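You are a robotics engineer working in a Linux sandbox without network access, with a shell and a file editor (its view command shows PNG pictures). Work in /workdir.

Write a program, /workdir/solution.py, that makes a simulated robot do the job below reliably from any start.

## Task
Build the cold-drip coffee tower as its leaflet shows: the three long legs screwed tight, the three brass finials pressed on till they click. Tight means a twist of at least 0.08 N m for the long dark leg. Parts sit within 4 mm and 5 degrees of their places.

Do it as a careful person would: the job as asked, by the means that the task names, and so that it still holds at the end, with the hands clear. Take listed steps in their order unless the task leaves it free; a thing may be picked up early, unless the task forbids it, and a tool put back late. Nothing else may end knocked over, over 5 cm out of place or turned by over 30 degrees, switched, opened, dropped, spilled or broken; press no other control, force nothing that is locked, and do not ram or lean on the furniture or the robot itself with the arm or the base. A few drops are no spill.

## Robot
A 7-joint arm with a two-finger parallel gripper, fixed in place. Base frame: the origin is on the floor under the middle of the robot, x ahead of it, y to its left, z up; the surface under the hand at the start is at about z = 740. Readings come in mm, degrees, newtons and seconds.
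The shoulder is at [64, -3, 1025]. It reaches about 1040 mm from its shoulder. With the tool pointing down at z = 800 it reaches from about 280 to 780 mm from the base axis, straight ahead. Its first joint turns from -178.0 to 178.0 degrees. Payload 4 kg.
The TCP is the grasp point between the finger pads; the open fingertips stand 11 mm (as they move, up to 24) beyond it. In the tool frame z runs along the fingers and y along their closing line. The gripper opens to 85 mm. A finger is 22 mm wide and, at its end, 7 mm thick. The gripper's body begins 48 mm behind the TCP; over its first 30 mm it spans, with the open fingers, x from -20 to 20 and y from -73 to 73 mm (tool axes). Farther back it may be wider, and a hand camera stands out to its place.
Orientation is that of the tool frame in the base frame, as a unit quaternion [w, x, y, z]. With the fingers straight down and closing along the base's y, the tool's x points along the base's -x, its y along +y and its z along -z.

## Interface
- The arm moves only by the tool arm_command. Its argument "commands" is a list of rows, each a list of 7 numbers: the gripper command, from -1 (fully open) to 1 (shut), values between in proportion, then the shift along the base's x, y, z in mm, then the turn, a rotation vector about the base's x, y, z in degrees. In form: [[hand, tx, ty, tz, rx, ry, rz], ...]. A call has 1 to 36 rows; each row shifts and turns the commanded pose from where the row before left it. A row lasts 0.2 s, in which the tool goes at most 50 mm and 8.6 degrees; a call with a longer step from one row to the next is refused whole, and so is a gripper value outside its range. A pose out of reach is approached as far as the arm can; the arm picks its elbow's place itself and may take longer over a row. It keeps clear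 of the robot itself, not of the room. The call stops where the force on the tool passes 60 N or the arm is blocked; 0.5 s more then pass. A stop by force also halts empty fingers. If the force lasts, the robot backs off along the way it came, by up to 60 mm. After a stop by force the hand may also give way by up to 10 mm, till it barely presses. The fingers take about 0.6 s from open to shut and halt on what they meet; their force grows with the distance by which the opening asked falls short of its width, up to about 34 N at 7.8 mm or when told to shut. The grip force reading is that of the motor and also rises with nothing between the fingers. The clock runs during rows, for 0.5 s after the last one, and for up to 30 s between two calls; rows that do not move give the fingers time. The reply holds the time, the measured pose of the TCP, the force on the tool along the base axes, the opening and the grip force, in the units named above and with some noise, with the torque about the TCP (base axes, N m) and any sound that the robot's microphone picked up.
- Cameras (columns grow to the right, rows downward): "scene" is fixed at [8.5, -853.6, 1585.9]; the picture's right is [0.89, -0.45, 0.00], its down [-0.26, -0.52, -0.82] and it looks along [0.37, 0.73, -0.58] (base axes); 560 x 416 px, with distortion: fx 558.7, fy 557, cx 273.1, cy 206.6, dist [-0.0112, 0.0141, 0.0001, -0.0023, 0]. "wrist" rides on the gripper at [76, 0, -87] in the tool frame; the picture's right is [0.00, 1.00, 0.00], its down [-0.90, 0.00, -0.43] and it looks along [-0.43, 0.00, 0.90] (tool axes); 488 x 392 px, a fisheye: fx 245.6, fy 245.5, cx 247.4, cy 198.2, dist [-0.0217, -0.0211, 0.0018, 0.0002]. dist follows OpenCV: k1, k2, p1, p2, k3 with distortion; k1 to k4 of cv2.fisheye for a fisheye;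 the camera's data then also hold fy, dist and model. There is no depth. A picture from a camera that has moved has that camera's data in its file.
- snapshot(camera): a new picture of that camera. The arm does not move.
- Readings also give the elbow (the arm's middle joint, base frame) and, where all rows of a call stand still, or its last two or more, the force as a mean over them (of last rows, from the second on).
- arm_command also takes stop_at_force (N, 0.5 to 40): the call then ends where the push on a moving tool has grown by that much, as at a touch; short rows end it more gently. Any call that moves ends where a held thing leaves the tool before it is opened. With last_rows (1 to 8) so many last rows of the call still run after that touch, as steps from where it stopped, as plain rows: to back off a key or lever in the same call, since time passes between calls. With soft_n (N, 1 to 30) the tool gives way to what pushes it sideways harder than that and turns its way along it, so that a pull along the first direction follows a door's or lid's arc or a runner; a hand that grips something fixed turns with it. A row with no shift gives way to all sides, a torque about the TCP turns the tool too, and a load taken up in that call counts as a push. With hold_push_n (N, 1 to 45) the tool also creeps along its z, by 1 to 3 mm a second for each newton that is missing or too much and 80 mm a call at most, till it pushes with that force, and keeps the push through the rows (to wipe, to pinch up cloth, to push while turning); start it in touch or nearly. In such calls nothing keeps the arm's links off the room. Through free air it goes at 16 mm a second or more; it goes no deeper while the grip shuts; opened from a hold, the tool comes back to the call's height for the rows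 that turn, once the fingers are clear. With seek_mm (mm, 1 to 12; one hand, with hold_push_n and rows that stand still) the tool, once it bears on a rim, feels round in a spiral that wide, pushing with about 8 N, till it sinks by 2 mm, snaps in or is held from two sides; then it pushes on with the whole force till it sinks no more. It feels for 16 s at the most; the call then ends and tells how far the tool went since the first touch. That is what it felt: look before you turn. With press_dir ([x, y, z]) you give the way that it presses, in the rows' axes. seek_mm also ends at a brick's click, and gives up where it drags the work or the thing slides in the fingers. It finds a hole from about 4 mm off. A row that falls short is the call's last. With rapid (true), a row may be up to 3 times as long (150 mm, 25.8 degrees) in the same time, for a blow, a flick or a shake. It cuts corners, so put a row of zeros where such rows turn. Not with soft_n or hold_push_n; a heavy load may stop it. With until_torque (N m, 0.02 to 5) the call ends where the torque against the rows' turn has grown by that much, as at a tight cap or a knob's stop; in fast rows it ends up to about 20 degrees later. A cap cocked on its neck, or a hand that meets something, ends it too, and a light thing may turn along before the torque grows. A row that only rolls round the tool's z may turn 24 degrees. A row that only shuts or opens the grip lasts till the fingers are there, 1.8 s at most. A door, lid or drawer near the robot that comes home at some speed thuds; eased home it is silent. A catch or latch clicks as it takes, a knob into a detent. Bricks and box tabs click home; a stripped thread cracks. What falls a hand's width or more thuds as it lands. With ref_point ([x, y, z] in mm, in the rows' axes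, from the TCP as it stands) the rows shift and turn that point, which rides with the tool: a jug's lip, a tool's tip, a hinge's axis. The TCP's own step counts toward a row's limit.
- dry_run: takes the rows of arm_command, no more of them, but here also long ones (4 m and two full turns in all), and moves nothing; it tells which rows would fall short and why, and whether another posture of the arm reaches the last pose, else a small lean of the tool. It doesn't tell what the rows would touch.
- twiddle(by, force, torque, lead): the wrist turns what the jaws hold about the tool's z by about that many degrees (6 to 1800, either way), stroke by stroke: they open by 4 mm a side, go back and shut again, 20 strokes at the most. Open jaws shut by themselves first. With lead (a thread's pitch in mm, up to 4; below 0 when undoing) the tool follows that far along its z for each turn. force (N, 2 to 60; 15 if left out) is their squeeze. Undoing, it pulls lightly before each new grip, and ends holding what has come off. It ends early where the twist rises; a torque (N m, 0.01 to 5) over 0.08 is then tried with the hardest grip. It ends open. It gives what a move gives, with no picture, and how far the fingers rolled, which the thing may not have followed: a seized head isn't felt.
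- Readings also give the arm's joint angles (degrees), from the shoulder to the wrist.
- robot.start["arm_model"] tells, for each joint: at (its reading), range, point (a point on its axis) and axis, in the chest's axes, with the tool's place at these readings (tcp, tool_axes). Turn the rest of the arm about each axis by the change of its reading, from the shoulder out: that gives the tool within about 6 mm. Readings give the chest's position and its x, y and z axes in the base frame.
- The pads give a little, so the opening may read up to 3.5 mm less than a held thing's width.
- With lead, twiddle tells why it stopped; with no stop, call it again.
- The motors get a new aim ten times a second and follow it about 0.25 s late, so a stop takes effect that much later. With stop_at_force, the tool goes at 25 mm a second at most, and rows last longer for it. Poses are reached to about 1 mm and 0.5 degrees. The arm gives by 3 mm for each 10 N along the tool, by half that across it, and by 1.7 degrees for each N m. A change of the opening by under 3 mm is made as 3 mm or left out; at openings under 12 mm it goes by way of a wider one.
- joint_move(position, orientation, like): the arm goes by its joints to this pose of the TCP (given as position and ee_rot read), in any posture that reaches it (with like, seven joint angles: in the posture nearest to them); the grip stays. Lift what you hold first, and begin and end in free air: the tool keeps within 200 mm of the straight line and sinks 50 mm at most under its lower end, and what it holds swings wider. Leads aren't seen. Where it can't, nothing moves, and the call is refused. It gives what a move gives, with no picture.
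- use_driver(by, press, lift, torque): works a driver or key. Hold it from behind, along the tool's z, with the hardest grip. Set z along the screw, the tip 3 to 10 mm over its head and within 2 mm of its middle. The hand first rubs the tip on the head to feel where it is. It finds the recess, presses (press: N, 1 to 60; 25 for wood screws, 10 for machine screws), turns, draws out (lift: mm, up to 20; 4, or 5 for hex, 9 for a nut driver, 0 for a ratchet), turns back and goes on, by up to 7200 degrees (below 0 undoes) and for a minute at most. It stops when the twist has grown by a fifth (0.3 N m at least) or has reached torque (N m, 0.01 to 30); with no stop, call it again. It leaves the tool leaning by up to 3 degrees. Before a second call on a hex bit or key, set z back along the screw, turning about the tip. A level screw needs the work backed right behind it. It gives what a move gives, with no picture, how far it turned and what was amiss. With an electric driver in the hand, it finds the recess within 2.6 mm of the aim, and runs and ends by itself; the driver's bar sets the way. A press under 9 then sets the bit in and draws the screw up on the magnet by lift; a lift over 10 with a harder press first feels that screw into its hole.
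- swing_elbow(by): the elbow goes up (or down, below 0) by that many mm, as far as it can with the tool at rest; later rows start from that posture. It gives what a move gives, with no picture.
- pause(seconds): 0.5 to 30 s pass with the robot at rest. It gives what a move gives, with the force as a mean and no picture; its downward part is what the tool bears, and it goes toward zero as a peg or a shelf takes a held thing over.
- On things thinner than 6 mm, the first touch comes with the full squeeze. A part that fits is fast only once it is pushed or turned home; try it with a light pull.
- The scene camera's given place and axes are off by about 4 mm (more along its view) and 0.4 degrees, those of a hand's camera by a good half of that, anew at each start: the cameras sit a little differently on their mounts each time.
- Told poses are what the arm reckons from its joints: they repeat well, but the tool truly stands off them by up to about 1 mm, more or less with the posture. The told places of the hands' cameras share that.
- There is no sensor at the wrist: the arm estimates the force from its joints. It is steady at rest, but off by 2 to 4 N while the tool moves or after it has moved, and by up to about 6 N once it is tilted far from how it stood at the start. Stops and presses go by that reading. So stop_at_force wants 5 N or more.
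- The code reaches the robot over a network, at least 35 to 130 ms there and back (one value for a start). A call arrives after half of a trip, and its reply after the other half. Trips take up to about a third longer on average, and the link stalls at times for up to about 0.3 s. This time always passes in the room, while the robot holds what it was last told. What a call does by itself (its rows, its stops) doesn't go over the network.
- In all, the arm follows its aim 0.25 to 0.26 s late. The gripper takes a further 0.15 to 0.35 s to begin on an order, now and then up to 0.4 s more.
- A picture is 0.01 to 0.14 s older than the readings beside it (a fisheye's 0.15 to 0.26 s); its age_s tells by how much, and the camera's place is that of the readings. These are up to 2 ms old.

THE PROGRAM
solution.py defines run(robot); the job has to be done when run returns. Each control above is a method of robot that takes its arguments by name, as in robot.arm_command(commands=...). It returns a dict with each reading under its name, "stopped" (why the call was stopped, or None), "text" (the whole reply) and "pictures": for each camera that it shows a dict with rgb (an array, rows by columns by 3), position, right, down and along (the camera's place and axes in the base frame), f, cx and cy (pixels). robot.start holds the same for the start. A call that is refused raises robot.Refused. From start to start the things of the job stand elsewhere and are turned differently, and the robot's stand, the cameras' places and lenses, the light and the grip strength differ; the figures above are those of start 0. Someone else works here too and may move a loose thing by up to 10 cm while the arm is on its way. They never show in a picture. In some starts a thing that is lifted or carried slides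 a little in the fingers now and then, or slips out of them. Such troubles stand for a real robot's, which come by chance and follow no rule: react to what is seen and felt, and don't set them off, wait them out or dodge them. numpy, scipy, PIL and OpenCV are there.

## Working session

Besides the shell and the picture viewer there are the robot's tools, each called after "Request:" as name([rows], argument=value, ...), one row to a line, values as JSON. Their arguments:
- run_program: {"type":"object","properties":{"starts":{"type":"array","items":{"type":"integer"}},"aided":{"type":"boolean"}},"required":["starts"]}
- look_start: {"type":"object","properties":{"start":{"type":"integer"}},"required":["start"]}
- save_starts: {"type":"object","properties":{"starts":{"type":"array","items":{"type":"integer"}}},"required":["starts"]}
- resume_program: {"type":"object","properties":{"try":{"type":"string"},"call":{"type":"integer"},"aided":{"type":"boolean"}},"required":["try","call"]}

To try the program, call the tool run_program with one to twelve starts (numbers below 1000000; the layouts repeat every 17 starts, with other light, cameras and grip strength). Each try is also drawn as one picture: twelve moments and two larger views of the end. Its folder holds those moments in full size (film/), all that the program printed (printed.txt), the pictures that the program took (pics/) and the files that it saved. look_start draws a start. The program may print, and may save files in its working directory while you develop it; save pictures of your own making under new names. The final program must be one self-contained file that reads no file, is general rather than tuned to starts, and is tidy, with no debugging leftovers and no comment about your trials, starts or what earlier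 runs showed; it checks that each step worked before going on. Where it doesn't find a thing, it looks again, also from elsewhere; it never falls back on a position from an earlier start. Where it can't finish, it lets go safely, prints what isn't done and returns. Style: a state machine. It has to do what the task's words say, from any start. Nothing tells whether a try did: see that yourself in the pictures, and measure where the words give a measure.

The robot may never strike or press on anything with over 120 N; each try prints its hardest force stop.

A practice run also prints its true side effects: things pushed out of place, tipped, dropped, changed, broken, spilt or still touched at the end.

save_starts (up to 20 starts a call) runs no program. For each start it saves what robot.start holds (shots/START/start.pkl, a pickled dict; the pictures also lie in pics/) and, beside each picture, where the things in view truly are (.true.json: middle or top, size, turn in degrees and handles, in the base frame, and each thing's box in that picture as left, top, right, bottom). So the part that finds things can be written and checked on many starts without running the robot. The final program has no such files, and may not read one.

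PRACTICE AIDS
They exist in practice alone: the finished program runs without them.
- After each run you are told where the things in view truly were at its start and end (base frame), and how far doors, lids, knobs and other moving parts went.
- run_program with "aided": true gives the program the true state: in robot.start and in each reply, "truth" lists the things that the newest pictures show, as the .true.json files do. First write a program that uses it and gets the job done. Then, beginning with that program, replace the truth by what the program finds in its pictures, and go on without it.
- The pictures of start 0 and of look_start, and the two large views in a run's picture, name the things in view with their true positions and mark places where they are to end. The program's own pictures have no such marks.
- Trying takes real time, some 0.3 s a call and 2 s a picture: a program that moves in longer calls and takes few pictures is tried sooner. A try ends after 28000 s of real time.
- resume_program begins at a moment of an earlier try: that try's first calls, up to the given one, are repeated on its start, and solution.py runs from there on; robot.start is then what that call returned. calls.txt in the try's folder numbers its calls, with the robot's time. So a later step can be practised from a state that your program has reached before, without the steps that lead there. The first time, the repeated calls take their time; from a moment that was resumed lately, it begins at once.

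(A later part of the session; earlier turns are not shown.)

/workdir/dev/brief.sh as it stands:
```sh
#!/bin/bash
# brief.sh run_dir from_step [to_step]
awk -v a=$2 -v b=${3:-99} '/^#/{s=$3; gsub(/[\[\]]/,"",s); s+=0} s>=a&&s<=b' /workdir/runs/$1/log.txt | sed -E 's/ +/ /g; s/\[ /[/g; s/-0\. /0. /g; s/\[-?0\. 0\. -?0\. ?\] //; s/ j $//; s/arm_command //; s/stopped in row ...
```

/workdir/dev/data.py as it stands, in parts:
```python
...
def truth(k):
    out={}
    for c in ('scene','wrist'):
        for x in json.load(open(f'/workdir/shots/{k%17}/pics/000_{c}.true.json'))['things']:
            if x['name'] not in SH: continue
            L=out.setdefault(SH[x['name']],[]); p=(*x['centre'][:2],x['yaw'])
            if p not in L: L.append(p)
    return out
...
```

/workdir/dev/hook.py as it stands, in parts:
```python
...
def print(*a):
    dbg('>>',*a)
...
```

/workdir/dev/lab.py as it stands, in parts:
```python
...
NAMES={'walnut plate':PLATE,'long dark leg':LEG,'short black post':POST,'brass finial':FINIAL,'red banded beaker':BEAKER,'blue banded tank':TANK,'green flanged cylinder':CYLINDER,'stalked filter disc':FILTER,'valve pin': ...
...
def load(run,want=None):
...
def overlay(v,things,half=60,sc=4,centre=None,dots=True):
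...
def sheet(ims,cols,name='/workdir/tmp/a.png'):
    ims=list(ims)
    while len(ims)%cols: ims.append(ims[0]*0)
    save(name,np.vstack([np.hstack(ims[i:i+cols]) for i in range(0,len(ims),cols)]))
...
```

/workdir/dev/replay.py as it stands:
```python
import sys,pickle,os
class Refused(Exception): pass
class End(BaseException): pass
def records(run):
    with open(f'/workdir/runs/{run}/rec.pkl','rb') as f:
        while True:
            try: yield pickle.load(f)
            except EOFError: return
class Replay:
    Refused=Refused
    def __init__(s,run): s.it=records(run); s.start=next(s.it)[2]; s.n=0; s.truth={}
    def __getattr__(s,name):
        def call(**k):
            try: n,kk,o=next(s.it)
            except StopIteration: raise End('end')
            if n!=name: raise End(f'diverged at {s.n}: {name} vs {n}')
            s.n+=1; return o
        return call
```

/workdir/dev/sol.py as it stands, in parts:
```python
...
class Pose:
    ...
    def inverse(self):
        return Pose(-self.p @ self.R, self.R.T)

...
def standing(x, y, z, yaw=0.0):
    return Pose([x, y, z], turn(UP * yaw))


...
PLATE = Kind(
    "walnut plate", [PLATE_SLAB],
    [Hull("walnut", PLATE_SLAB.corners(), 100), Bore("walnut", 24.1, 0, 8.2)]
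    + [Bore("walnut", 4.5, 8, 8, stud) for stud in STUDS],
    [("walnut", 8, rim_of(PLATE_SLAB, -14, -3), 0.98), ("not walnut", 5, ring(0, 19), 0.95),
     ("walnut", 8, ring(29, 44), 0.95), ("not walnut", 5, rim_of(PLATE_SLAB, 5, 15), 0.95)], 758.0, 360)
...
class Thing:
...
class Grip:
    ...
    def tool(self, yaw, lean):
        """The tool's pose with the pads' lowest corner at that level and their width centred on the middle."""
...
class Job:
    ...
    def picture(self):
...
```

Request:
run_program(starts=[0,1,4,5,8,9], aided=true)

```text
start 0: the program ran to its end; ended at 2187 s after 1201 calls; force stops 0; side effects: none; picture: runs/017_start0/film.png
truly, at the start (base frame, mm): walnut plate middle [385.0, 465.0, 762.0], turned -88.0 degrees; walnut plate middle [555.0, 470.0, 762.0], turned -88.0 degrees; short black post middle [587.0, 8.0, 806.0], turned -94.0 degrees; short black post middle [583.0, -47.0, 806.0], turned -94.0 degrees; short black post middle [580.0, -102.0, 806.0], turned -94.0 degrees; red banded beaker middle [362.0, 195.0, 777.0], turned 97.0 degrees; red funnel lid middle [372.0, -186.0, 747.0], turned 72.0 degrees; green flanged cylinder middle [458.0, 305.0, 769.0], turned 111.0 degrees; stalked filter disc middle [634.0, 105.0, 775.0], turned -26.0 degrees; blue banded tank middle [560.0, 342.0, 780.0], turned -13.0 degrees; blue tank lid middle [440.0, -94.0, 747.0], turned -66.0 degrees; valve pin middle [337.0, -9.0, 804.0], turned -118.0 degrees; long dark leg middle [657.0, 4.0, 824.0], turned -94.0 degrees; brass finial middle [291.0, -90.0, 750.0], turned 9.0 degrees; long dark leg middle [653.0, -51.0, 824.0], turned -94.0 degrees; brass finial middle [286.0, 94.0, 750.0], turned -138.0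 degrees
truly, at the end (base frame, mm): walnut plate middle [485.0, 143.0, 975.0], turned -90.0 degrees; walnut plate middle [485.0, 143.0, 882.0], turned -91.0 degrees; short black post middle [531.0, 142.0, 938.0], turned -18.0 degrees; short black post middle [437.0, 83.0, 938.0], turned -19.0 degrees; short black post middle [439.0, 203.0, 938.0], turned -49.0 degrees; red banded beaker middle [474.0, 143.0, 800.0], turned 52.0 degrees; red funnel lid middle [475.0, 143.0, 839.0], turned 101.0 degrees; green flanged cylinder middle [475.0, 143.0, 895.0], turned 95.0 degrees; stalked filter disc middle [475.0, 143.0, 905.0], turned -26.0 degrees; blue banded tank middle [473.0, 142.0, 1003.0], turned -29.0 degrees; blue tank lid middle [474.0, 142.0, 1045.0], turned -35.0 degrees; valve pin middle [474.0, 142.0, 1017.0], turned -103.0 degrees; long dark leg middle [531.0, 142.0, 834.0], turned -141.0 degrees; brass finial middle [439.0, 203.0, 990.0], turned 9.0 degrees; long dark leg middle [437.0, 83.0, 834.0], turned -30.0 degrees; brass finial middle [437.0, 83.0, 990.0], turned 176.0 degrees

start 1: the program ran to its end; ended at 1823 s after 901 calls; force stops 0; side effects: none; picture: runs/017_start1/film.png
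truly, at the start (base frame, mm): walnut plate middle [420.0, 397.0, 762.0], turned -88.0 degrees; walnut plate middle [590.0, 403.0, 762.0], turned -88.0 degrees; short black post middle [565.0, -48.0, 806.0], turned -88.0 degrees; short black post middle [567.0, -103.0, 806.0], turned -88.0 degrees; short black post middle [569.0, -158.0, 806.0], turned -88.0 degrees; red banded beaker middle [398.0, 38.0, 777.0], turned 177.0 degrees; red funnel lid middle [337.0, -281.0, 747.0], turned 66.0 degrees; green flanged cylinder middle [693.0, 248.0, 769.0], turned -39.0 degrees; stalked filter disc middle [364.0, -112.0, 775.0], turned -173.0 degrees; blue banded tank middle [394.0, 251.0, 780.0], turned 169.0 degrees; blue tank lid middle [725.0, -128.0, 747.0], turned 26.0 degrees; valve pin middle [454.0, -81.0, 804.0], turned -99.0 degrees; long dark leg middle [634.0, -46.0, 824.0], turned -88.0 degrees; brass finial middle [340.0, 113.0, 750.0], turned -139.0 degrees; long dark leg middle [637.0, -101.0, 824.0], turned -88.0 degrees; brass finial middle [432.0, -223.0, 750.0], turned 161.0 degrees
truly, at the end (base frame, mm): walnut plate middle [538.0, 96.0, 975.0], turned -90.0 degrees; walnut plate middle [537.0, 96.0, 882.0], turned -90.0 degrees; short black post middle [583.0, 95.0, 938.0], turned -12.0 degrees; short black post middle [490.0, 36.0, 938.0], turned -28.0 degrees; short black post middle [490.0, 156.0, 938.0], turned -59.0 degrees; red banded beaker middle [526.0, 95.0, 800.0], turned 147.0 degrees; red funnel lid middle [526.0, 96.0, 839.0], turned 111.0 degrees; green flanged cylinder middle [526.0, 96.0, 895.0], turned -54.0 degrees; blue banded tank middle [527.0, 96.0, 1003.0], turned 153.0 degrees; blue tank lid middle [527.0, 97.0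, 1045.0], turned 57.0 degrees; valve pin middle [528.0, 97.0, 1017.0], turned -67.0 degrees; long dark leg middle [583.0, 95.0, 834.0], turned -14.0 degrees; brass finial middle [490.0, 36.0, 990.0], turned -153.0 degrees; long dark leg middle [490.0, 35.0, 834.0], turned -27.0 degrees; brass finial middle [491.0, 156.0, 990.0], turned -154.0 degrees; long dark leg middle [490.0, 155.0, 834.0], turned -59.0 degrees

start 4: the program ran to its end; ended at 1836 s after 896 calls; force stops 0; side effects: none; picture: runs/017_start4/film.png
truly, at the start (base frame, mm): walnut plate middle [385.0, 533.0, 762.0], turned -94.0 degrees; walnut plate middle [555.0, 522.0, 762.0], turned -94.0 degrees; short black post middle [466.0, 57.0, 806.0], turned -87.0 degrees; short black post middle [469.0, 2.0, 806.0], turned -87.0 degrees; short black post middle [472.0, -53.0, 806.0], turned -87.0 degrees; red banded beaker middle [471.0, 349.0, 777.0], turned 24.0 degrees; red funnel lid middle [411.0, -134.0, 747.0], turned 26.0 degrees; green flanged cylinder middle [320.0, 203.0, 769.0], turned 118.0 degrees; stalked filter disc middle [771.0, 9.0, 775.0], turned 43.0 degrees; blue banded tank middle [365.0, 300.0, 780.0], turned 174.0 degrees; blue tank lid middle [298.0, 94.0, 747.0], turned 1.0 degrees; valve pin middle [352.0, -9.0, 804.0], turned -89.0 degrees; long dark leg middle [535.0, 61.0, 824.0], turned -87.0 degrees; brass finial middle [305.0, 396.0, 750.0], turned 29.0 degrees; long dark leg middle [539.0, 6.0, 824.0], turned -87.0 degrees; brass finial middle [309.0, -114.0, 750.0], turned 71.0 degrees
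truly, at the end (base frame, mm): walnut plate middle [488.0, 195.0, 975.0], turned -90.0 degrees; walnut plate middle [488.0, 194.0, 882.0], turned -90.0 degrees; short black post middle [441.0, 135.0, 938.0], turned -132.0 degrees; short black post middle [441.0, 255.0, 938.0], turned -49.0 degrees; red banded beaker middle [476.0, 194.0, 800.0], turned -21.0 degrees; green flanged cylinder middle [477.0, 194.0, 895.0], turned 103.0 degrees; blue banded tank middle [478.0, 195.0, 1003.0], turned 100.0 degrees; blue tank lid middle [478.0, 195.0, 1045.0], turned -59.0 degrees; valve pin middle [479.0, 195.0, 1017.0], turned -60.0 degrees; brass finial middle [441.0, 255.0, 990.0], turned -1.0 degrees; long dark leg middle [440.0, 135.0, 834.0], turned -132.0 degrees; brass finial middle [440.0, 135.0, 990.0], turned 145.0 degrees; long dark leg middle [441.0, 255.0, 834.0], turned -57.0 degrees; brass finial middle [534.0, 195.0, 990.0], turned 67.0 degrees; drip tower base middle [487.0, 195.0, 757.0], turned -90.0 degrees; wooden needle stand middle [352.0, -9.0, 775.0], turned -89.0 degrees

start 5: the program ran to its end; ended at 2045 s after 1084 calls; force stops 0; side effects: none; picture: runs/017_start5/film.png
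truly, at the start (base frame, mm): walnut plate middle [378.0, 504.0, 762.0], turned -86.0 degrees; walnut plate middle [548.0, 515.0, 762.0], turned -86.0 degrees; short black post middle [513.0, 13.0, 806.0], turned -91.0 degrees; short black post middle [512.0, -42.0, 806.0], turned -91.0 degrees; short black post middle [510.0, -97.0, 806.0], turned -91.0 degrees; red banded beaker middle [503.0, 360.0, 777.0], turned 71.0 degrees; red funnel lid middle [350.0, 118.0, 747.0], turned 116.0 degrees; green flanged cylinder middle [399.0, 209.0, 769.0], turned 8.0 degrees; stalked filter disc middle [596.0, -169.0, 775.0], turned -166.0 degrees; blue banded tank middle [409.0, 356.0, 780.0], turned 162.0 degrees; blue tank lid middle [425.0, -150.0, 747.0], turned -87.0 degrees; valve pin middle [413.0, 1.0, 804.0], turned -63.0 degrees; long dark leg middle [582.0, 12.0, 824.0], turned -91.0 degrees; brass finial middle [429.0, 144.0, 750.0], turned -75.0 degrees; long dark leg middle [581.0, -43.0, 824.0], turned -91.0 degrees; brass finial middle [321.0, -139.0, 750.0], turned -115.0 degrees
truly, at the end (base frame, mm): walnut plate middle [537.0, 196.0, 975.0], turned -90.0 degrees; walnut plate middle [537.0, 195.0, 882.0], turned -90.0 degrees; short black post middle [583.0, 195.0, 938.0], turned -137.0 degrees; short black post middle [490.0, 136.0, 938.0], turned -12.0 degrees; short black post middle [491.0, 256.0, 938.0], turned -48.0 degrees; red banded beaker middle [526.0, 195.0, 800.0], turned 29.0 degrees; green flanged cylinder middle [526.0, 196.0, 895.0], turned -52.0 degrees; stalked filter disc middle [526.0, 196.0, 905.0], turned -121.0 degrees; blue banded tank middle [526.0, 197.0, 1003.0], turned 147.0 degrees; blue tank lid middle [527.0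, 197.0, 1045.0], turned -44.0 degrees; valve pin middle [527.0, 198.0, 1017.0], turned -31.0 degrees; long dark leg middle [583.0, 195.0, 834.0], turned -138.0 degrees; brass finial middle [490.0, 136.0, 990.0], turned 74.0 degrees; long dark leg middle [489.0, 136.0, 834.0], turned -16.0 degrees; brass finial middle [491.0, 256.0, 990.0], turned -56.0 degrees; long dark leg middle [490.0, 256.0, 834.0], turned -47.0 degrees

start 8: the program ran to its end; ended at 2062 s after 1118 calls; force stops 0; side effects: none; picture: runs/017_start8/film.png
truly, at the start (base frame, mm): walnut plate middle [706.0, 111.0, 762.0], turned -133.0 degrees; walnut plate middle [830.0, -5.0, 762.0], turned -133.0 degrees; short black post middle [493.0, -284.0, 806.0], turned -130.0 degrees; short black post middle [458.0, -326.0, 806.0], turned -130.0 degrees; short black post middle [423.0, -369.0, 806.0], turned -130.0 degrees; red banded beaker middle [406.0, -168.0, 777.0], turned -152.0 degrees; red funnel lid middle [616.0, -525.0, 747.0], turned -114.0 degrees; green flanged cylinder middle [660.0, -31.0, 769.0], turned 23.0 degrees; stalked filter disc middle [423.0, -498.0, 775.0], turned 6.0 degrees; blue banded tank middle [471.0, -42.0, 780.0], turned -38.0 degrees; blue tank lid middle [256.0, -405.0, 747.0], turned 131.0 degrees; valve pin middle [309.0, -219.0, 804.0], turned -158.0 degrees; long dark leg middle [547.0, -328.0, 824.0], turned -130.0 degrees; brass finial middle [506.0, -108.0, 750.0], turned -148.0 degrees; long dark leg middle [512.0, -371.0, 824.0], turned -130.0 degrees; brass finial middle [587.0, -441.0, 750.0], turned 12.0 degrees
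truly, at the end (base frame, mm): walnut plate middle [589.0, -171.0, 975.0], turned -135.0 degrees; walnut plate middle [589.0, -171.0, 882.0], turned -135.0 degrees; short black post middle [621.0, -204.0, 938.0], turned -173.0 degrees; short black post middle [513.0, -181.0, 938.0], turned -36.0 degrees; short black post middle [598.0, -96.0, 938.0], turned -93.0 degrees; red banded beaker middle [580.0, -163.0, 800.0], turned -167.0 degrees; red funnel lid middle [579.0, -163.0, 839.0], turned -53.0 degrees; green flanged cylinder middle [580.0, -163.0, 895.0], turned 10.0 degrees; stalked filter disc middle [579.0, -164.0, 905.0], turned 47.0 degrees; blue banded tank middle [581.0, -163.0, 1003.0], turned -52.0 degrees; blue tank lid middle [355.0, -288.0, 747.0], turned -142.0 degrees; valve pin middle [309.0, -219.0, 804.0], turned -158.0 degrees; long dark leg middle [621.0, -204.0, 834.0], turned -159.0 degrees; brass finial middle [621.0, -204.0, 990.0], turned 169.0 degrees; long dark leg middle [513.0, -181.0, 834.0], turned -159.0 degrees; brass finial middle [598.0, -96.0, 990.0], turned 43.0 degrees

start 9: the program ran to its end; ended at 778 s after 457 calls; force stops 0; side effects: none; picture: runs/017_start9/film.png
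truly, at the start (base frame, mm): walnut plate middle [538.0, 521.0, 762.0], turned -99.0 degrees; walnut plate middle [706.0, 495.0, 762.0], turned -99.0 degrees; short black post middle [670.0, 43.0, 806.0], turned -101.0 degrees; short black post middle [659.0, -11.0, 806.0], turned -101.0 degrees; short black post middle [649.0, -65.0, 806.0], turned -101.0 degrees; red banded beaker middle [735.0, 346.0, 777.0], turned 84.0 degrees; red funnel lid middle [629.0, -182.0, 747.0], turned -27.0 degrees; green flanged cylinder middle [611.0, 332.0, 769.0], turned 168.0 degrees; stalked filter disc middle [817.0, -67.0, 775.0], turned -2.0 degrees; blue banded tank middle [491.0, 366.0, 780.0], turned 173.0 degrees; blue tank lid middle [463.0, -97.0, 747.0], turned 171.0 degrees; valve pin middle [492.0, 114.0, 804.0], turned -89.0 degrees; long dark leg middle [738.0, 30.0, 824.0], turned -101.0 degrees; brass finial middle [516.0, 224.0, 750.0], turned 79.0 degrees; long dark leg middle [728.0, -25.0, 824.0], turned -101.0 degrees; brass finial middle [749.0, 156.0, 750.0], turned 69.0 degrees
truly, at the end (base frame, mm): walnut plate middle [538.0, 521.0, 762.0], turned -99.0 degrees; walnut plate middle [706.0, 495.0, 762.0], turned -99.0 degrees; short black post middle [670.0, 43.0, 806.0], turned -101.0 degrees; short black post middle [659.0, -11.0, 806.0], turned -101.0 degrees; short black post middle [649.0, -65.0, 806.0], turned -101.0 degrees; red funnel lid middle [629.0, -182.0, 747.0], turned -27.0 degrees; stalked filter disc middle [817.0, -67.0, 775.0], turned -2.0 degrees; blue tank lid middle [463.0, -97.0, 747.0], turned 171.0 degrees; valve pin middle [492.0, 114.0, 804.0], turned -89.0 degrees; long dark leg middle [662.0, 177.0, 834.0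], turned -149.0 degrees; brass finial middle [516.0, 224.0, 750.0], turned 79.0 degrees; long dark leg middle [583.0, 1.0, 754.0], turned -104.0 degrees; brass finial middle [671.0, 81.0, 749.0], turned 79.0 degrees; long dark leg middle [718.0, -79.0, 824.0], turned -101.0 degrees; brass finial middle [831.0, 140.0, 750.0], turned -160.0 degrees
```

```bash
cd /workdir; for s in 0 1 4 5 8 9; do echo "== $s $(tail -1 runs/017_start$s/log.txt)"; grep -n '^>>' runs/017_start$s/log.txt | cut -c1-150 | head -12; done; W=140 dev/brief.sh 017_start4 14 18 | grep -v 'grasp\|prepare\|release' 
```

```text
== 0 real 2372.025858402252 calls 1201 MB 517
440:>> the tower is built
== 1 real 1989.3768410682678 calls 901 MB 520
366:>> the tower is built
== 4 real 1995.3279566764832 calls 896 MB 518
362:>> the tower is built
== 5 real 2576.457201242447 calls 1084 MB 519
247:>> trouble with part 10: the short post does not go into its seat
269:>> trouble with part 11: the short post is not where it was
443:>> the tower is built
== 8 real 2420.9296169281006 calls 1118 MB 520
395:>> trouble with part 17: the arm was stopped on its way: stopped in row 20: the held thing left the tool; the commanded pose is now the measured o
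398:>> trouble with part 17: there is no place to look from
401:>> trouble with part 17: there is no place to look from
404:>> trouble with part 17: there is no place to look from
407:>> trouble with part 17: there is no place to look from
410:>> trouble with part 17: there is no place to look from
413:>> trouble with part 17: there is no place to look from
416:>> trouble with part 17: there is no place to look from
419:>> trouble with part 17: there is no place to look from
421:>> not done: blue lid, valve pin
== 9 real 827.8419206142426 calls 457 MB 520
21:>> trouble with part 1: the arm was stopped on its way: stopped in row 11: the held thing left the tool; the commanded pose is now the measured one
101:>> trouble with part 2: the long leg does not go into its seat
107:>> trouble with part 2: the tower is not where it was
123:>> trouble with part 2: there is no place to look from
126:>> trouble with part 2: there is no place to look from
129:>> trouble with part 2: there is no place to look from
132:>> trouble with part 2: there is no place to look from
135:>> trouble with part 2: there is no place to look from
138:>> trouble with part 2: there is no place to look from
141:>> trouble with part 2: there is no place to look from
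143:>> not done: long leg, long leg, red banded beaker, red funnel lid, walnut plate, green flanged cylinder, filter disc, short post, short post, sho
 match brass finial 1 v 1 [0.9 -1.7 0. ] 36/36 -> [304.4 395. 740. ]
 plan grip (0, 0, 9) yaw 60 lean 0 spin -30 3.9s
 match brass finial 1 v 1 [0.3 0.4 0. ] 35/36 -> [304.8 395.3 740. ]
 match brass finial 1 v 1 [-0.2 0. 0. ] 16/16 -> [304.7 395.2 740.1]
 match brass finial 1 v 1 [-0.2 0. 0. ] 16/16 -> [304.7 395.2 740.1]
#724 t=1538 [14] carry brass finial [305. 395.7 766.4] j [49 44 -13 102 15 36 -11]
 match brass finial 1 v 1 [0.4 0. -1.2] [0. 1.7 0. ] 16/16 -> [442.3 255.3 1016.5]
 match brass finial 12 v 1 [0.2 -0.7 0. ] 217/291 -> [440.8 134.2 979.5]
#728 t=1549 [14] seat brass finial [442.3 255.2 1041.6] j [27 22 -9 81 3 78 -6]
 #730 {'stop_at_force': 7.0} [442.6, 255.9, 1006.9] F [1.2, -2.8, 1.2] o 18.9 ["row 19: touch 
#732 t=1557 [14] snap_on brass finial [441.9 255.2 1007.1]
 #739 {'stop_at_force': 7.0} [442.0, 255.1, 1025.0] F [0.0, -2.2, 0.4] o 0.0 ["row 12: touch 
 push 1024.9 [0.4 -1.6 3.7] 
 push 1024.8 [0.1 -2.2 6.4] 
 push 1024.7 [-0.5 -2.4 9.6] 
 push 1024.6 [-1. -2.1 12.7] 
 push 1024.5 [-1. -2.4 15.9] 
 push 1024.6 [-1.6 -2.3 19. ] 
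 push 1024.4 [-1.4 -2.2 20.8] 
 #747 {} [443.1, 255.9, 1023.5] F [-2.1, -2.0, 23.1] o 0.0 ['heard: snap'] 
 push 1023.5 [-2.1 -2. 23.1] snap
#748 t=1578 [14] check brass finial [441.6 254.7 1048.8]
 match brass finial 12 v 2 [-0.2 -0.2 0. ] [0. 0. 0.1] 431/590 -> [440.6 134. 979.5]
 match brass finial 1 v 2 [-0.5 0.2 0. ] [-0.1 -0.5 0. ] 69/72 -> [440.9 254.6 979.5]
 true-est [0.1 0.3 0.5] z [979.0, 1000.0] tilt 0
 match blue banded 1 v 1 [0. -1.3 0. ] 60/60 -> [364.3 299.4 740. ]
 plan grip (0, 0, 69) yaw 105 lean 0 spin -75 0.7s
 match blue banded 1 v 1 [0.5 0.7 0. ] 59/60 -> [364.8 300.1 740. ]
 match blue banded 1 v 1 [0. 0.2 0. ] 28/43 -> [365. 300.1 740. ]
 match blue banded 1 v 1 [0. 0.2 0. ] 28/43 -> [365. 300.1 740. ]
#780 t=1624 [15] carry blue banded tank [364.8 300.1 815.8] j [29 36 -23 108 21 40 41]
 match blue banded 1 v 1 [0.7 0. -0.6] [0. -1. 0.] 41/41 -> [476. 192.5 1004.6]
 match brass finial 13 v 1 [0.3 0.8 0. ] [0. 0. -0.2] 142/162 -> [441.1 255.4 979.5]
#784 t=1635 [15] seat blue banded tank [476.3 193.1 1079.8] j [17 21 -12 75 4 84 1]
 #789 {'stop_at_force': 7.0} [477.3, 194.9, 1038.9] F [0.0, -2.2, 1.5] o 60.2 ["row 22: touch 
#791 t=1647 [15] check blue banded tank [477.3 194.8 1038.9]
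 match brass finial 13 v 2 [-0.6 -0.2 0. ] [0. 0. 0.1] 355/500 -> [440.5 255.2 979.5]
 match blue banded 1 v 2 [2. 0.7 -1.3] [-0.1 -0.7 0. ] 116/120 -> [478.4 194.9 965.7]
 true-est [-1. 0. -4.] z [963.0, 1043.0] tilt 0
 match blue lid 1 v 1 [2.2 0.9 0. ] 71/72 -> [298.8 93.5 740. ]
 plan grip (0, 0, 12) yaw 30 lean -8 spin 300 3.0s
 match blue lid 1 v 1 [0. 0.2 0. ] 50/72 -> [298.8 93.7 740. ]
 match blue lid 1 v 1 [-0.9 -0.1 0. ] 36/56 -> [298.2 93.1 740.1]
 match blue lid 1 v 1 [-0.8 -0.1 0. ] 36/56 -> [298.2 93.1 740.1]
#827 t=1702 [16] carry blue lid [300.9 94.6 767.4] j [17 33 -7 134 13 22 -6]
 match blue lid 1 v 1 [1.1 0. -1.5] [0. -0.1 0. ] 44/56 -> [479.1 194.1 1073. ]
 match blue banded 14 v 1 [0.8 -0.4 0. ] [0. 0. 0.2] 145/214 -> [478.8 194.5 967. ]
#832 t=1715 [16] seat blue lid [480.1 193.5 1099.1] j [18 25 -4 66 -5 95 -52]
#838 t=1724 [16] check blue lid [480.7 193.3 1064.8]
 match blue banded 14 v 2 [-0.5 0.5 0. ] [0. 0. -0.2] 337/435 -> [478.2 195. 967. ]
 match blue lid 1 v 2 [0.8 -0.1 -1.8] [-0.3 -0.3 0. ] 117/144 -> [479.1 194.9 1039.2]
 true-est [-1. 0.1 -3.5] z [1037.0, 1052.0] tilt 0
 match valve pin 1 v 1 [0.9 1.7 0. ] 38/43 -> [351. -9.5 752. ]
 plan grip (0, 0, 98) yaw 0 lean 0 spin 30 3.4s
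 match valve pin 1 v 1 [0.2 0.1 0. ] 40/44 -> [351.2 -9.4 752. ]
 match valve pin 1 v 1 [0.1 0. 0. ] 19/24 -> [351.2 -9.2 752. ]
 match valve pin 1 v 1 [0.1 0. 0. ] 19/24 -> [351.2 -9.2 752. ]
#869 t=1773 [17] carry valve pin [350.8 -9.2 867.1] j [-5 15 -4 130 2 35 0]
 match valve pin 1 v 1 [0. 0. -0.8] [0. 0.4 0. ] 37/41 -> [479.4 194.8 1082.5]
 match blue lid 9 v 1 [0. -0.2 0. ] 240/285 -> [479.1 194.7 1041. ]
#874 t=1785 [17] seat valve pin [479. 194.4 1196.8] j [17 23 -15 50 6 107 1]
#887 t=1816 [17] check valve pin [479. 194.8 1079.8]
 match blue lid 9 v 2 [0.2 0.3 0. ] [0. 0. 0.1] 389/558 -> [479.3 195. 1041. ]
 match valve pin 1 v 2 [-0.2 -0.1 0.3] [0.1 0.1 0. ] 40/72 -> [479.1 194.9 972.3]
 true-est [-0.2 0.2 -7.5] z [964.0, 1069.0] tilt 0
#895 t=1832 [18] finish valve pin [474.2 180.9 1152.2]
>> the tower is built
real 1995.3279566764832 calls 896 MB 518
```

```bash
cd /workdir; for s in 0 1 4 5 8 9; do echo "== $s pecks:" $(awk '/ seat /{st=$3} /hold_push/{n[st]++} END{for(k in n) printf "%s:%d ",k,n[k]}' runs/017_start$s/log.txt); done;  W=150 dev/brief.sh 017_start9 0 1 | sed -n '11,140p' | grep -v 'hold_push\|twiddle' | cut -c1-130 | head -90
```

```text
== 0 pecks: [15]:4 [2]:2 [5]:1 [0]:7 [1]:11
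== 1 pecks:
== 4 pecks: [6]:1
== 5 pecks: [2]:1 [9]:15 [1]:1
== 8 pecks: [5]:2 [11]:12
== 9 pecks: [1]:13
 loose 18 missing [] ['rack', 'stand', 'leaflet']
#55 t=107 [0] prepare brass finial [629.3 206.3 918.5]
 match brass finial 1 v 1 [-2.3 0.2 0. ] 36/36 -> [748.4 156.1 740. ]
 plan grip (0, 0, 9) yaw 0 lean 0 spin 15 1.1s
#60 t=142 [0] grasp brass finial [728.3 150.8 887.1]
 match brass finial 1 v 1 [0.5 0. 0. ] 36/36 -> [749. 156.1 740. ]
 match brass finial 1 v 1 [-0.5 -0.1 0. ] 16/16 -> [748.5 156. 740. ]
 match brass finial 1 v 1 [-0.5 -0.1 0. ] 16/16 -> [748.5 156. 740. ]
#80 t=167 [0] carry brass finial [748.6 155.9 766.7] j [18 73 24 32 -24 78 -5]
 #82 {} [672.7, 80.3, 896.1] F [0.0, 1.5, 0.5] o 13.7 ['heard: thud', 'row 11: the held thing left the tool 
>> trouble with part 1: the arm was stopped on its way: row 11: the held thing left the tool; the commanded pose is now the measur
#82 t=172 [0] recover brass finial [672.7 80.3 896.1]
#85 t=176 [0] search brass finial [672.3 80.1 945.5]
 loose 18 missing [] ['rack', 'stand', 'leaflet']
#95 t=197 [0] prepare long leg [678.1 116.9 972.6]
 match long leg 1 v 1 [-0.9 0.8 0. ] 47/52 -> [739. 29.6 754. ]
 plan grip (0, 0, 98) yaw 60 lean 8 spin -45 0.9s
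#99 t=208 [0] grasp long leg [724.7 28.5 1020.9]
 match long leg 1 v 1 [0.1 1. 0. ] 54/59 -> [739.1 30.6 754. ]
 match long leg 1 v 1 [-1.2 0.5 0. ] 32/44 -> [738.2 29.7 753.8]
 match long leg 1 v 1 [-1.2 0.5 0. ] 32/44 -> [738.2 29.7 753.8]
#120 t=238 [0] carry long leg [737.7 30.2 858.9] j [4 57 13 49 -19 71 68]
 match long leg 1 v 1 [0.1 0. 1. ] [0. -0.5 0. ] 28/43 -> [682.8 195.6 798.9]
 match base 1 v 1 [-1. 0.5 0. ] [0. 0. 0.2] 61/80 -> [624.6 195.7 740. ]
#124 t=245 [0] seat long leg [683.7 195.8 904.9] j [29 49 26 61 -22 67 10]
 #133 {'stop_at_force': 7.0} [683.4, 195.5, 872.2] F [-0.6, 1.9, 0.7] o 17.6 ["row 18: touch 
#133 t=258 [0] release long leg [683.4 195.5 872.2]
#135 t=260 [0] screw long leg [682.5 196.4 871.7]
#158 t=392 [0] check long leg [683.1 195.6 866. ]
 match base 1 v 2 [0.8 -0.5 0. ] [0. 0. -0.1] 310/468 -> [625.4 195.2 740. ]
 match long leg 1 v 2 [0.1 0.4 0. ] 112/115 -> [683.5 195.9 763. ]
 true-est [-0.5 0.2 0.5] z [763.0, 904.0] tilt 0
#166 t=409 [1] prepare long leg [676.1 183.2 986.3]
 match long leg 1 v 1 [-0.5 -0.3 0. ] 52/52 -> [728.4 -24.5 754. ]
 plan grip (0, 0, 98) yaw 45 lean 0 spin -30 0.9s
#170 t=417 [1] grasp long leg [715. -23.5 1021.2]
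 match long leg 1 v 1 [0.1 -0.1 0. ] 55/61 -> [728.5 -24.5 754. ]
 match long leg 1 v 1 [-0.5 0.2 0. ] 41/46 -> [728.3 -25.1 754. ]
 match long leg 1 v 1 [-0.5 0.2 0. ] 41/46 -> [728.3 -25.1 754. ]
#191 t=445 [1] carry long leg [728.6 -24.5 857.2] j [-4 60 -6 43 5 77 45]
 match long leg 1 v 1 [0.2 0. 2.3] [0. 1.3 0. ] 35/47 -> [593.2 135.6 796.7]
 match long leg 1 v 1 [0. 0. 0.4] 27/46 -> [590.8 134.9 798.6]
 match long leg 2 v 1 [0.7 0.8 0. ] 231/278 -> [684.2 196.6 763. ]
#195 t=454 [1] seat long leg [591.8 134.9 902.2] j [13 39 -1 77 1 64 1]
 #198 {'stop_at_force': 7.0} [590.8, 135.4, 880.1] F [-1.5, -0.2, 0.8] o 17.6 ["row 8: touch 
 match long leg 1 v 1 [-0.1 0. 1.1] [0. 2. 0.] 30/46 -> [593. 136.1 775.4]
 #212 {'stop_at_force': 7.0} [592.5, 136.7, 879.9] F [-1.6, 2.1, 1.5] o 17.6 ["row 6: touch 
 match long leg 1 v 1 [0.1 0. 1.6] [0. 1.4 0. ] 34/46 -> [594.4 137. 774.7]
 #226 {'stop_at_force': 7.0} [592.9, 136.5, 880.0] F [-1.5, -0.2, -3.5] o 17.6 ["row 10: touch 
 match long leg 1 v 1 [-0.1 0. 1. ] [0. 0.8 0. ] 29/46 -> [594.7 136.5 774.1]
 match long leg 1 v 1 [-0.2 0. -0.1] [0. 1.1 0. ] 30/46 -> [595.2 136.6 775.2]
 #240 {'stop_at_force': 7.0} [590.1, 135.5, 879.0] F [-2.1, 0.7, -0.2] o 17.6 ["row 12: touch 
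 match long leg 1 v 1 [-0.2 0. 1.3] [0. 1.3 0. ] 32/46 -> [591.3 135.7 774.2]
 #254 {'stop_at_force': 7.0} [590.2, 135.5, 878.9] F [-2.2, -0.2, -2.3] o 17.6 ["row 10: touch 
 match long leg 1 v 1 [0. 0. 1.6] [0. 0.6 0. ] 35/46 -> [590.9 135.6 773.2]
 #267 {'stop_at_force': 7.0} [589.4, 133.4, 878.7] F [-3.3, 1.6, -2.2] o 17.6 ["row 11: touch 
 match long leg 1 v 1 [-0.2 0. -0.3] [0. 0.7 0. ] 38/46 -> [590. 133.4 775. ]
 #281 {'stop_at_force': 7.0} [592.2, 133.9, 878.4] F [-1.4, 0.8, 0.7] o 17.6 ["row 7: touch 
 match long leg 1 v 1 [0.1 0. 0.8] [0. 0.2 0. ] 18/46 -> [592.3 133.4 774.1]
 match long leg 1 v 1 [-0.2 0. 5.6] [0. -0.6 0. ] 15/47 -> [590.8 133. 769.3]
 #295 {'stop_at_force': 7.0} [592.5, 137.0, 878.4] F [-1.1, -0.5, 1.0] o 17.6 ["row 7: touch 
 match long leg 1 v 1 [-0.1 0. 0.5] [0. 0.1 0. ] 34/46 -> [592.5 136.7 774.3]
 #307 {'stop_at_force': 7.0} [590.5, 137.2, 878.7] F [-0.1, 0.3, -0.8] o 17.6 ["row 12: touch 
 match long leg 1 v 1 [0. 0. 0.4] 18/46 -> [590.1 137. 774.8]
 match long leg 1 v 1 [-0.1 0. 0. ] [0. 0.1 0. ] 18/45 -> [590.3 137. 775.1]
 #317 {'stop_at_force': 7.0} [587.9, 136.7, 878.6] F [-1.1, 0.6, 0.4] o 17.6 ["row 11: touch 
 match long leg 1 v 1 [-0.1 0. 0.6] [0. 0.4 0. ] 40/46 -> [588.2 136.7 774.4]
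 #329 {'stop_at_force': 7.0} [587.9, 133.8, 879.0] F [-1.0, 0.8, -1.2] o 17.6 ["row 13: touch 
 match long leg 1 v 1 [0.2 0. 0.7] [0. 0.1 0. ] 25/46 -> [588.1 133.6 774.8]
 match long leg 1 v 1 [0.1 0. 2.4] [0. -0.2 0. ] 29/46 -> [587.6 133.5 773. ]
 #343 {'stop_at_force': 7.0} [590.8, 133.3, 879.0] F [-2.7, 0.6, -1.4] o 17.6 ["row 7: touch 
 match long leg 1 v 1 [-0.1 0. 1.3] 36/46 -> [590.5 133.2 774.1]
 #354 {'stop_at_force': 7.0} [595.5, 134.4, 878.9] F [-1.8, -2.0, 1.0] o 17.6 ["row 7: touch 
 match long leg 1 v 1 [-0.1 0. -0.3] [0. 0.5 0. ] 31/46 -> [595.1 134. 775.7]
>> trouble with part 2: the long leg does not go into its seat
#359 t=645 [1] recover long leg [595.5 134.4 878.9]
#361 t=647 [1] carry long leg [595.4 134.9 896.3] j [13 40 -2 76 1 64 1]
 match long leg 1 v 1 [-0.5 0. -2.5] [0. -5.3 0. ] 8/41 -> [581.5 132.9 801.5]
 match long leg 1 v 1 [-0.1 0. 5.7] [0. -1. 0.] 6/47 -> [589.1 135. 792.8]
 match long leg 2 v 1 [-2.3 0.3 0. ] [0. 0. -1.1] 20/275 -> [682. 196.9 763. ]
>> trouble with part 2: the tower is not where it was
#365 t=653 [1] recover long leg [592.1 136.1 902. ]
#367 t=656 [1] carry long leg [591.8 135.9 912.2] j [13 39 -2 76 1 66 0]
 match long leg 1 v 1 [-0.6 0. -3.4] [0. -7.2 0. ] 14/41 -> [536. 0.2 768.8]
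 match long leg 1 v 1 [-0.6 0. -8.7] [0. -8. 0.] 21/34 -> [534.5 0.6 774.3]
#371 t=663 [1] seat long leg [548.4 -3. 868.3] j [4 34 6 94 -4 52 -11]
#380 t=674 [1] release long leg [548.4 -3.4 840.6]
#383 t=678 [1] search long leg [544.5 -2. 908.5]
 loose 17 missing [] ['rack', 'stand', 'leaflet']
#393 t=698 [1] survey long leg [556.8 32.7 1030.8]
```

```bash
cd /workdir/dev; cat > t16.py <<'EOF'
from lab import *
run,step,name=sys.argv[1],int(sys.argv[2]),sys.argv[3]
V=load(run,lambda n,s,state,part: s==step and state in('grasp','carry','seat','check'))
for n,v in list(V.items())[:int(sys.argv[4])]:
    T=v.truth['things'] if isinstance(v.truth,dict) else v.truth
    L=[t for t in T if name in t['name']]
    t=min(L,key=lambda t:np.linalg.norm(np.array(t['centre'])-v.tool.p))
    b=[x for x in T if 'base' in x['name']]
    print(n,v.state,'tool',v.tool.p,'zaxis',v.tool.R[:2,2]*57.3,'part',t['centre'],t['foot_top_z'],'tilt',t['tilt'],'in tool',v.tool.inverse()(t['centre']),'base',[(x['centre'],x['yaw']) for x in b])
print(t)
EOF
python3 t16.py 017_start9 1 leg 6;  python3 t16.py 017_start0 0 leg 6; python3 t16.py 017_start0 1 leg 5;  python3 t16.py 017_start5 9 post 5; cd ..;  W=150 dev/brief.sh 017_start0 0 1 | grep -v 'hold_push\|twiddle' | sed -n '14,70p' | cut -c1-110
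```

```text
174 grasp tool [728.1 -25.1 934.3] zaxis [0.11 0.04] part [728.0, -25.0, 824.0] [754.0, 895.0] tilt 0 in tool [ -0.2   -0.23 110.3 ] base []
191 grasp tool [728.6 -24.5 857.2] zaxis [0.11 0.04] part [728.0, -25.0, 825.0] [754.0, 895.0] tilt 0 in tool [-0.84 -0.1  32.2 ] base []
195 carry tool [591.8 134.9 902.2] zaxis [-0.14  0.21] part [591.0, 135.0, 860.0] [789.0, 931.0] tilt 1 in tool [-0.68 -0.13 42.2 ] base []
202 seat tool [590.9 135.4 880. ] zaxis [-0.13  0.1 ] part [590.0, 135.0, 838.0] [767.0, 908.0] tilt 0 in tool [-0.9   0.24 42.  ] base []
216 seat tool [592.5 136.7 879.9] zaxis [0.11 0.02] part [592.0, 136.0, 838.0] [767.0, 908.0] tilt 0 in tool [-0.75  0.53 41.9 ] base []
230 seat tool [593.8 136.7 878.7] zaxis [ 0.24 -0.08] part [592.0, 136.0, 838.0] [767.0, 908.0] tilt 0 in tool [-2.07  0.1  40.69] base []
{'name': 'long dark leg', 'centre': [592.0, 136.0, 838.0], 'size': [18.0, 18.0, 141.0], 'yaw': -137.0, 'tilt': 0, 'foot_top_z': [767.0, 908.0]}
64 grasp tool [656.9   3.3 934.5] zaxis [-0.1  -0.06] part [657.0, 4.0, 824.0] [754.0, 895.0] tilt 0 in tool [  0.85  -0.15 110.5 ] base []
72 grasp tool [657.2   3.4 857. ] zaxis [-0.1  -0.06] part [657.0, 4.0, 825.0] [754.0, 895.0] tilt 0 in tool [ 0.47 -0.44 32.  ] base []
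76 carry tool [534.7 146.  903.6] zaxis [-0.34 -0.04] part [534.0, 146.0, 871.0] [800.0, 941.0] tilt 0 in tool [-0.48 -0.15 32.6 ] base []
89 seat tool [531.3 144.9 878.1] zaxis [0.2  0.26] part [531.0, 145.0, 846.0] [775.0, 916.0] tilt 1 in tool [-0.41 -0.06 32.1 ] base []
103 seat tool [531.2 144.2 878.1] zaxis [0.34 0.04] part [531.0, 144.0, 846.0] [775.0, 916.0] tilt 1 in tool [-0.43  0.12 32.1 ] base []
111 seat tool [531.2 145.5 878.1] zaxis [ 0.36 -0.07] part [530.0, 146.0, 846.0] [775.0, 917.0] tilt 2 in tool [-1.23 -0.86 32.09] base []
{'name': 'long dark leg', 'centre': [530.0, 146.0, 846.0], 'size': [18.0, 18.0, 141.0], 'yaw': -140.0, 'tilt': 2, 'foot_top_z': [775.0, 917.0]}
212 grasp tool [653.1 -51.5 933.9] zaxis [0.02 0.26] part [653.0, -51.0, 824.0] [754.0, 895.0] tilt 0 in tool [ -0.07   0.11 109.9 ] base []
219 grasp tool [655.  -53.5 858.8] zaxis [-0.14  0.21] part [653.0, -51.0, 825.0] [754.0, 895.0] tilt 0 in tool [-3.01  0.48 33.81] base []
223 carry tool [441.4  83.5 904.8] zaxis [-0.23 -0.03] part [439.0, 83.0, 870.0] [800.0, 941.0] tilt 0 in tool [-2.31 -0.12 34.81] base []
236 seat tool [442.3  85.6 871.9] zaxis [-0.34 -0.04] part [440.0, 85.0, 838.0] [767.0, 908.0] tilt 0 in tool [-2.18  0.01 33.91] base []
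247 seat tool [442.4  85.  871.6] zaxis [-0.33 -0.16] part [439.0, 85.0, 838.0] [767.0, 908.0] tilt 0 in tool [-3.08 -0.91 33.62] base []
{'name': 'long dark leg', 'centre': [439.0, 85.0, 838.0], 'size': [18.0, 18.0, 141.0], 'yaw': -18.0, 'tilt': 0, 'foot_top_z': [767.0, 908.0]}
492 grasp tool [509.9 -41.3 897.1] zaxis [ 0. -0.] part [511.0, -42.0, 806.0] [754.0, 858.0] tilt 0 in tool [ 1.16 -0.6  91.1 ] base []
501 grasp tool [510.4 -41.  826.5] zaxis [ 0. -0.] part [511.0, -42.0, 806.0] [754.0, 858.0] tilt 0 in tool [ 1.17 -0.02 20.5 ] base []
505 carry tool [ 489.5  135.5 1001.9] zaxis [-0.1  -0.13] part [491.0, 135.0, 959.0] [907.0, 1011.0] tilt 2 in tool [ 1.42  0.79 42.9 ] base []
511 seat tool [489.1 135.7 972.2] zaxis [ 0.14 -0.21] part [491.0, 136.0, 938.0] [886.0, 990.0] tilt 1 in tool [ 1.86  0.06 34.2 ] base []
520 seat tool [491.2 135.6 972.4] zaxis [-0.01  0.11] part [492.0, 136.0, 938.0] [886.0, 991.0] tilt 3 in tool [ 0.87 -0.12 34.4 ] base []
{'name': 'short black post', 'centre': [492.0, 136.0, 938.0], 'size': [18.0, 18.0, 104.0], 'yaw': -11.0, 'tilt': 3, 'foot_top_z': [886.0, 991.0]}
 plan grip (0, 0, 98) yaw 60 lean 0 spin -45 0.4s
#60 t=137 [0] grasp long leg [685.4 3.1 1020.3]
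 match long leg 1 v 1 [0.5 -0.2 0. ] 53/61 -> [657. 3.2 754. ]
 match long leg 1 v 1 [-0.3 0.2 0. ] 41/45 -> [657. 2.8 754. ]
 match long leg 1 v 1 [-0.3 0.2 0. ] 41/45 -> [657. 2.8 754. ]
#72 t=155 [0] carry long leg [657.2 3.4 857. ] j [-2 49 -4 67 3 64 58]
 match long leg 1 v 1 [0.1 0. 0.2] [0. 0.1 0. ] 41/45 -> [534. 145.6 800.4]
 match base 1 v 1 [-3.6 -0.1 0. ] [0. 0. -1.] 64/118 -> [472.1 144.8 740. ]
#76 t=163 [0] seat long leg [534.7 146. 903.6] j [21 33 7 88 -4 59 2]
 #85 {'stop_at_force': 7.0} [530.6, 145.2, 878.2] F [-1.1, 0.0, 2.0] o 17.6 ["row 9: touch 
 match long leg 1 v 1 [-0.1 0. 0.8] [0. -0.5 0. ] 41/45 -> [530.4 144.8 774.3]
 #99 {'stop_at_force': 7.0} [531.4, 143.7, 878.2] F [-0.8, 0.1, 2.0] o 17.6 ["row 8: touch 
 match long leg 1 v 1 [-0.1 0. 0.4] [0. -0.6 0. ] 44/45 -> [530.4 143.7 774.7]
 #107 {'stop_at_force': 7.0} [531.1, 145.5, 878.1] F [-0.2, -0.4, 1.4] o 17.6 ["row 9: touch 
 match long leg 1 v 1 [-0.4 0. 0. ] [0. -1.6 0. ] 40/44 -> [528.5 144.3 775.1]
 #121 {'stop_at_force': 7.0} [529.2, 145.2, 878.3] F [0.5, -0.1, 1.1] o 17.6 ["row 8: touch 
 match long leg 1 v 1 [-0.2 0. 0.4] [0. -2.2 0. ] 37/45 -> [526.7 144.2 774.8]
 #130 {'stop_at_force': 7.0} [529.3, 144.2, 878.2] F [0.1, -0.1, 0.9] o 17.6 ["row 9: touch 
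 match long leg 1 v 1 [0. 0. 0.5] [0. -2.9 0. ] 40/44 -> [525.1 143.2 774.9]
 match long leg 1 v 1 [0. -2.8 0. ] 36/44 -> [525.1 143.2 775.4]
 #144 {'stop_at_force': 7.0} [530.9, 143.5, 877.9] F [0.2, -0.6, 1.0] o 17.6 ["row 9: touch 
 match long leg 1 v 1 [0. 0. 1.] [0. -0.5 0. ] 39/44 -> [530.1 143.1 773.9]
 #158 {'stop_at_force': 7.0} [530.9, 143.5, 878.0] F [1.5, -0.2, 0.5] o 17.6 ["row 9: touch 
 match long leg 1 v 1 [-0.1 0. 1.6] [0. -1.6 0. ] 42/43 -> [529.3 142.8 773.5]
 #172 {'stop_at_force': 7.0} [532.7, 145.1, 869.6] F [-0.8, -0.5, 0.5] o 17.6 ["row 16: touch 
#172 t=272 [0] release long leg [532.7 145.1 869.6]
#174 t=274 [0] screw long leg [532.7 145.1 869.6]
#196 t=405 [0] check long leg [533.7 144.8 865.6]
 match base 1 v 2 [3.8 -0.4 0. ] [0. 0. 0.9] 316/470 -> [476. 144.4 740. ]
 match long leg 1 v 2 [-0.1 0.1 0. ] [-0.1 0.1 0. ] 110/113 -> [533.9 144.5 763. ]
 true-est [-1. 0.4 0.5] z [763.0, 904.0] tilt 0
#204 t=422 [1] prepare long leg [523.1 130.9 986.3]
 match long leg 1 v 1 [-1.6 -0.5 0. ] 58/62 -> [653. -51.6 754. ]
 plan grip (0, 0, 98) yaw -60 lean 0 spin -285 0.5s
#208 t=430 [1] grasp long leg [681.5 -53.5 1020. ]
 match long leg 1 v 1 [2.1 -1.7 0. ] 52/60 -> [655. -53.3 754. ]
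 match long leg 1 v 1 [0.6 -0.2 0. ] 21/46 -> [655.4 -53.7 754. ]
 match long leg 1 v 1 [-1.9 0. 0. ] 28/45 -> [654. -51.7 754. ]
#219 t=447 [1] carry long leg [655. -53.5 858.8] j [2 49 16 68 -13 65 -46]
 match long leg 1 v 1 [-0.5 0. -2.8] [0. -0.5 0. ] 40/45 -> [440. 83.2 802.8]
 match long leg 1 v 1 [0. 0. -3.] 38/46 -> [441.3 83.5 803. ]
 match long leg 2 v 1 [0.7 0.7 0. ] 221/279 -> [534.7 145.3 763. ]
#223 t=457 [1] seat long leg [441.4 83.5 904.8] j [11 21 -1 109 1 50 2]
 #232 {'stop_at_force': 7.0} [442.2, 85.6, 872.0] F [-0.2, -0.7, 0.5] o 18.1 ["row 13: touch 
 match long leg 1 v 1 [-0.4 0. -0.2] [0. -0.5 0. ] 37/44 -> [440.8 85.3 770.3]
 #243 {'stop_at_force': 7.0} [442.3, 85.0, 871.6] F [-2.0, 0.9, 1.7] o 18.1 ["row 12: touch 
 match long leg 1 v 1 [-0.6 0. -0.6] [0. -0.2 0. ] 39/44 -> [441.2 84.6 770.4]
 #256 {'stop_at_force': 7.0} [441.9, 85.6, 871.8] F [-0.8, -3.3, 3.1] o 18.1 ["row 12: touch 
 match long leg 1 v 1 [-0.3 0. -0.3] [0. -0.5 0. ] 36/44 -> [440.5 85.1 770.3]
 #264 {'stop_at_force': 7.0} [440.7, 86.4, 871.6] F [-1.0, 0.2, 1.5] o 18.1 ["row 13: touch 
 match long leg 1 v 1 [-0.4 0. -0.6] [0. -0.5 0. ] 37/44 -> [439.3 85.8 770.4]
 #271 {'stop_at_force': 7.0} [440.1, 86.2, 871.7] F [-0.2, 0.7, 0.7] o 17.6 ["row 11: touch 
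 match long leg 1 v 1 [-0.6 0. -0.4] [0. -0.4 0. ] 39/44 -> [438.7 85.7 770.3]
 #279 {'stop_at_force': 7.0} [440.4, 84.9, 871.6] F [-1.0, -0.7, 0.7] o 17.6 ["row 13: touch 
 match long leg 1 v 1 [-0.6 0. -0.6] 39/43 -> [439.5 84.6 770.3]
 #293 {'stop_at_force': 7.0} [441.2, 84.3, 871.8] F [-0.1, -0.5, 1.4] o 17.6 ["row 12: touch 
 match long leg 1 v 1 [-0.4 0. -0.2] [0. -0.3 0. ] 40/44 -> [439.9 84. 770.2]
```

```bash
cd /workdir/dev; cat > mkset.py <<'EOF'
from lab import *
import pickle
for run in sys.argv[1:]:
    V=load(run,lambda n,s,state,part: state in('prepare','grasp','carry','seat','check'))
    keep=[]; seats={}
    for n,v in V.items():
        if v.state=='seat':
            seats[v.step]=seats.get(v.step,0)+1
            if seats[v.step]>2: continue
        v.open=v.open.astype(np.uint8); v.picture={k:x for k,x in v.picture.items()}; keep.append(v)
    pickle.dump(keep,open(f'/workdir/tmp/set_{run}.pkl','wb')); print(run,len(keep))
EOF
python3 mkset.py 017_start0 017_start1 017_start4 016_start2 & python3 mkset.py 017_start5 017_start8 017_start9 016_start5 016_start3; wait
cat >> lab.py <<'EOF'
def sets(pattern='*'):
    import pickle
    for f in sorted(glob.glob(f'/workdir/tmp/set_{pattern}.pkl')):
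        L=pickle.load(open(f,'rb'))
        for v in L: v.open=v.open.astype(np.float32)
        yield os.path.basename(f)[4:-4],L
KN={k.name:k for k in list(globals().values()) if isinstance(k,Kind)}
def raw(v): return v.truth['things'] if isinstance(v.truth,dict) else v.truth
def true_middle(v,kind,near):
    L=[t for t in raw(v) if NAMES.get(t['name']) is kind]
    if not L: return None
    t=min(L,key=lambda t:np.linalg.norm(np.array(t['centre'])-near))
    return t if np.linalg.norm(np.array(t['centre'])-near)<90 else None
def as_thing(t):
    kind=NAMES[t['name']]; p=standing(*t['centre'][:2],(t['foot_top_z'][0]+t['foot_top_z'][1]-kind.height)/2,t['yaw'])
    if kind is PLATE: p=p@standing(0,0,0,90)@standing(-11.6,0,0)
    return Thing(kind,p)
EOF
cat > t17.py <<'EOF'
from lab import *
ims=[]
for run,L in sets('017_start[59]'):
    for v in L:
        if v.state=='carry' and ((run[-1]=='9' and v.step==1 and len(ims)<7) or (run[-1]=='5' and v.step in(8,9,12,17,7))):
            t=true_middle(v,KN[v.part],v.tool.p)
            if t: ims.append(overlay(v,[as_thing(t)],70,2,centre=(244,320)))
sheet(ims[:10],5)
EOF
python3 t17.py
```

```text
017_start5 114
017_start8 105
017_start9 17
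016_start5 27
016_start3 62
017_start0 118
017_start1 110
017_start4 110
016_start2 57
```

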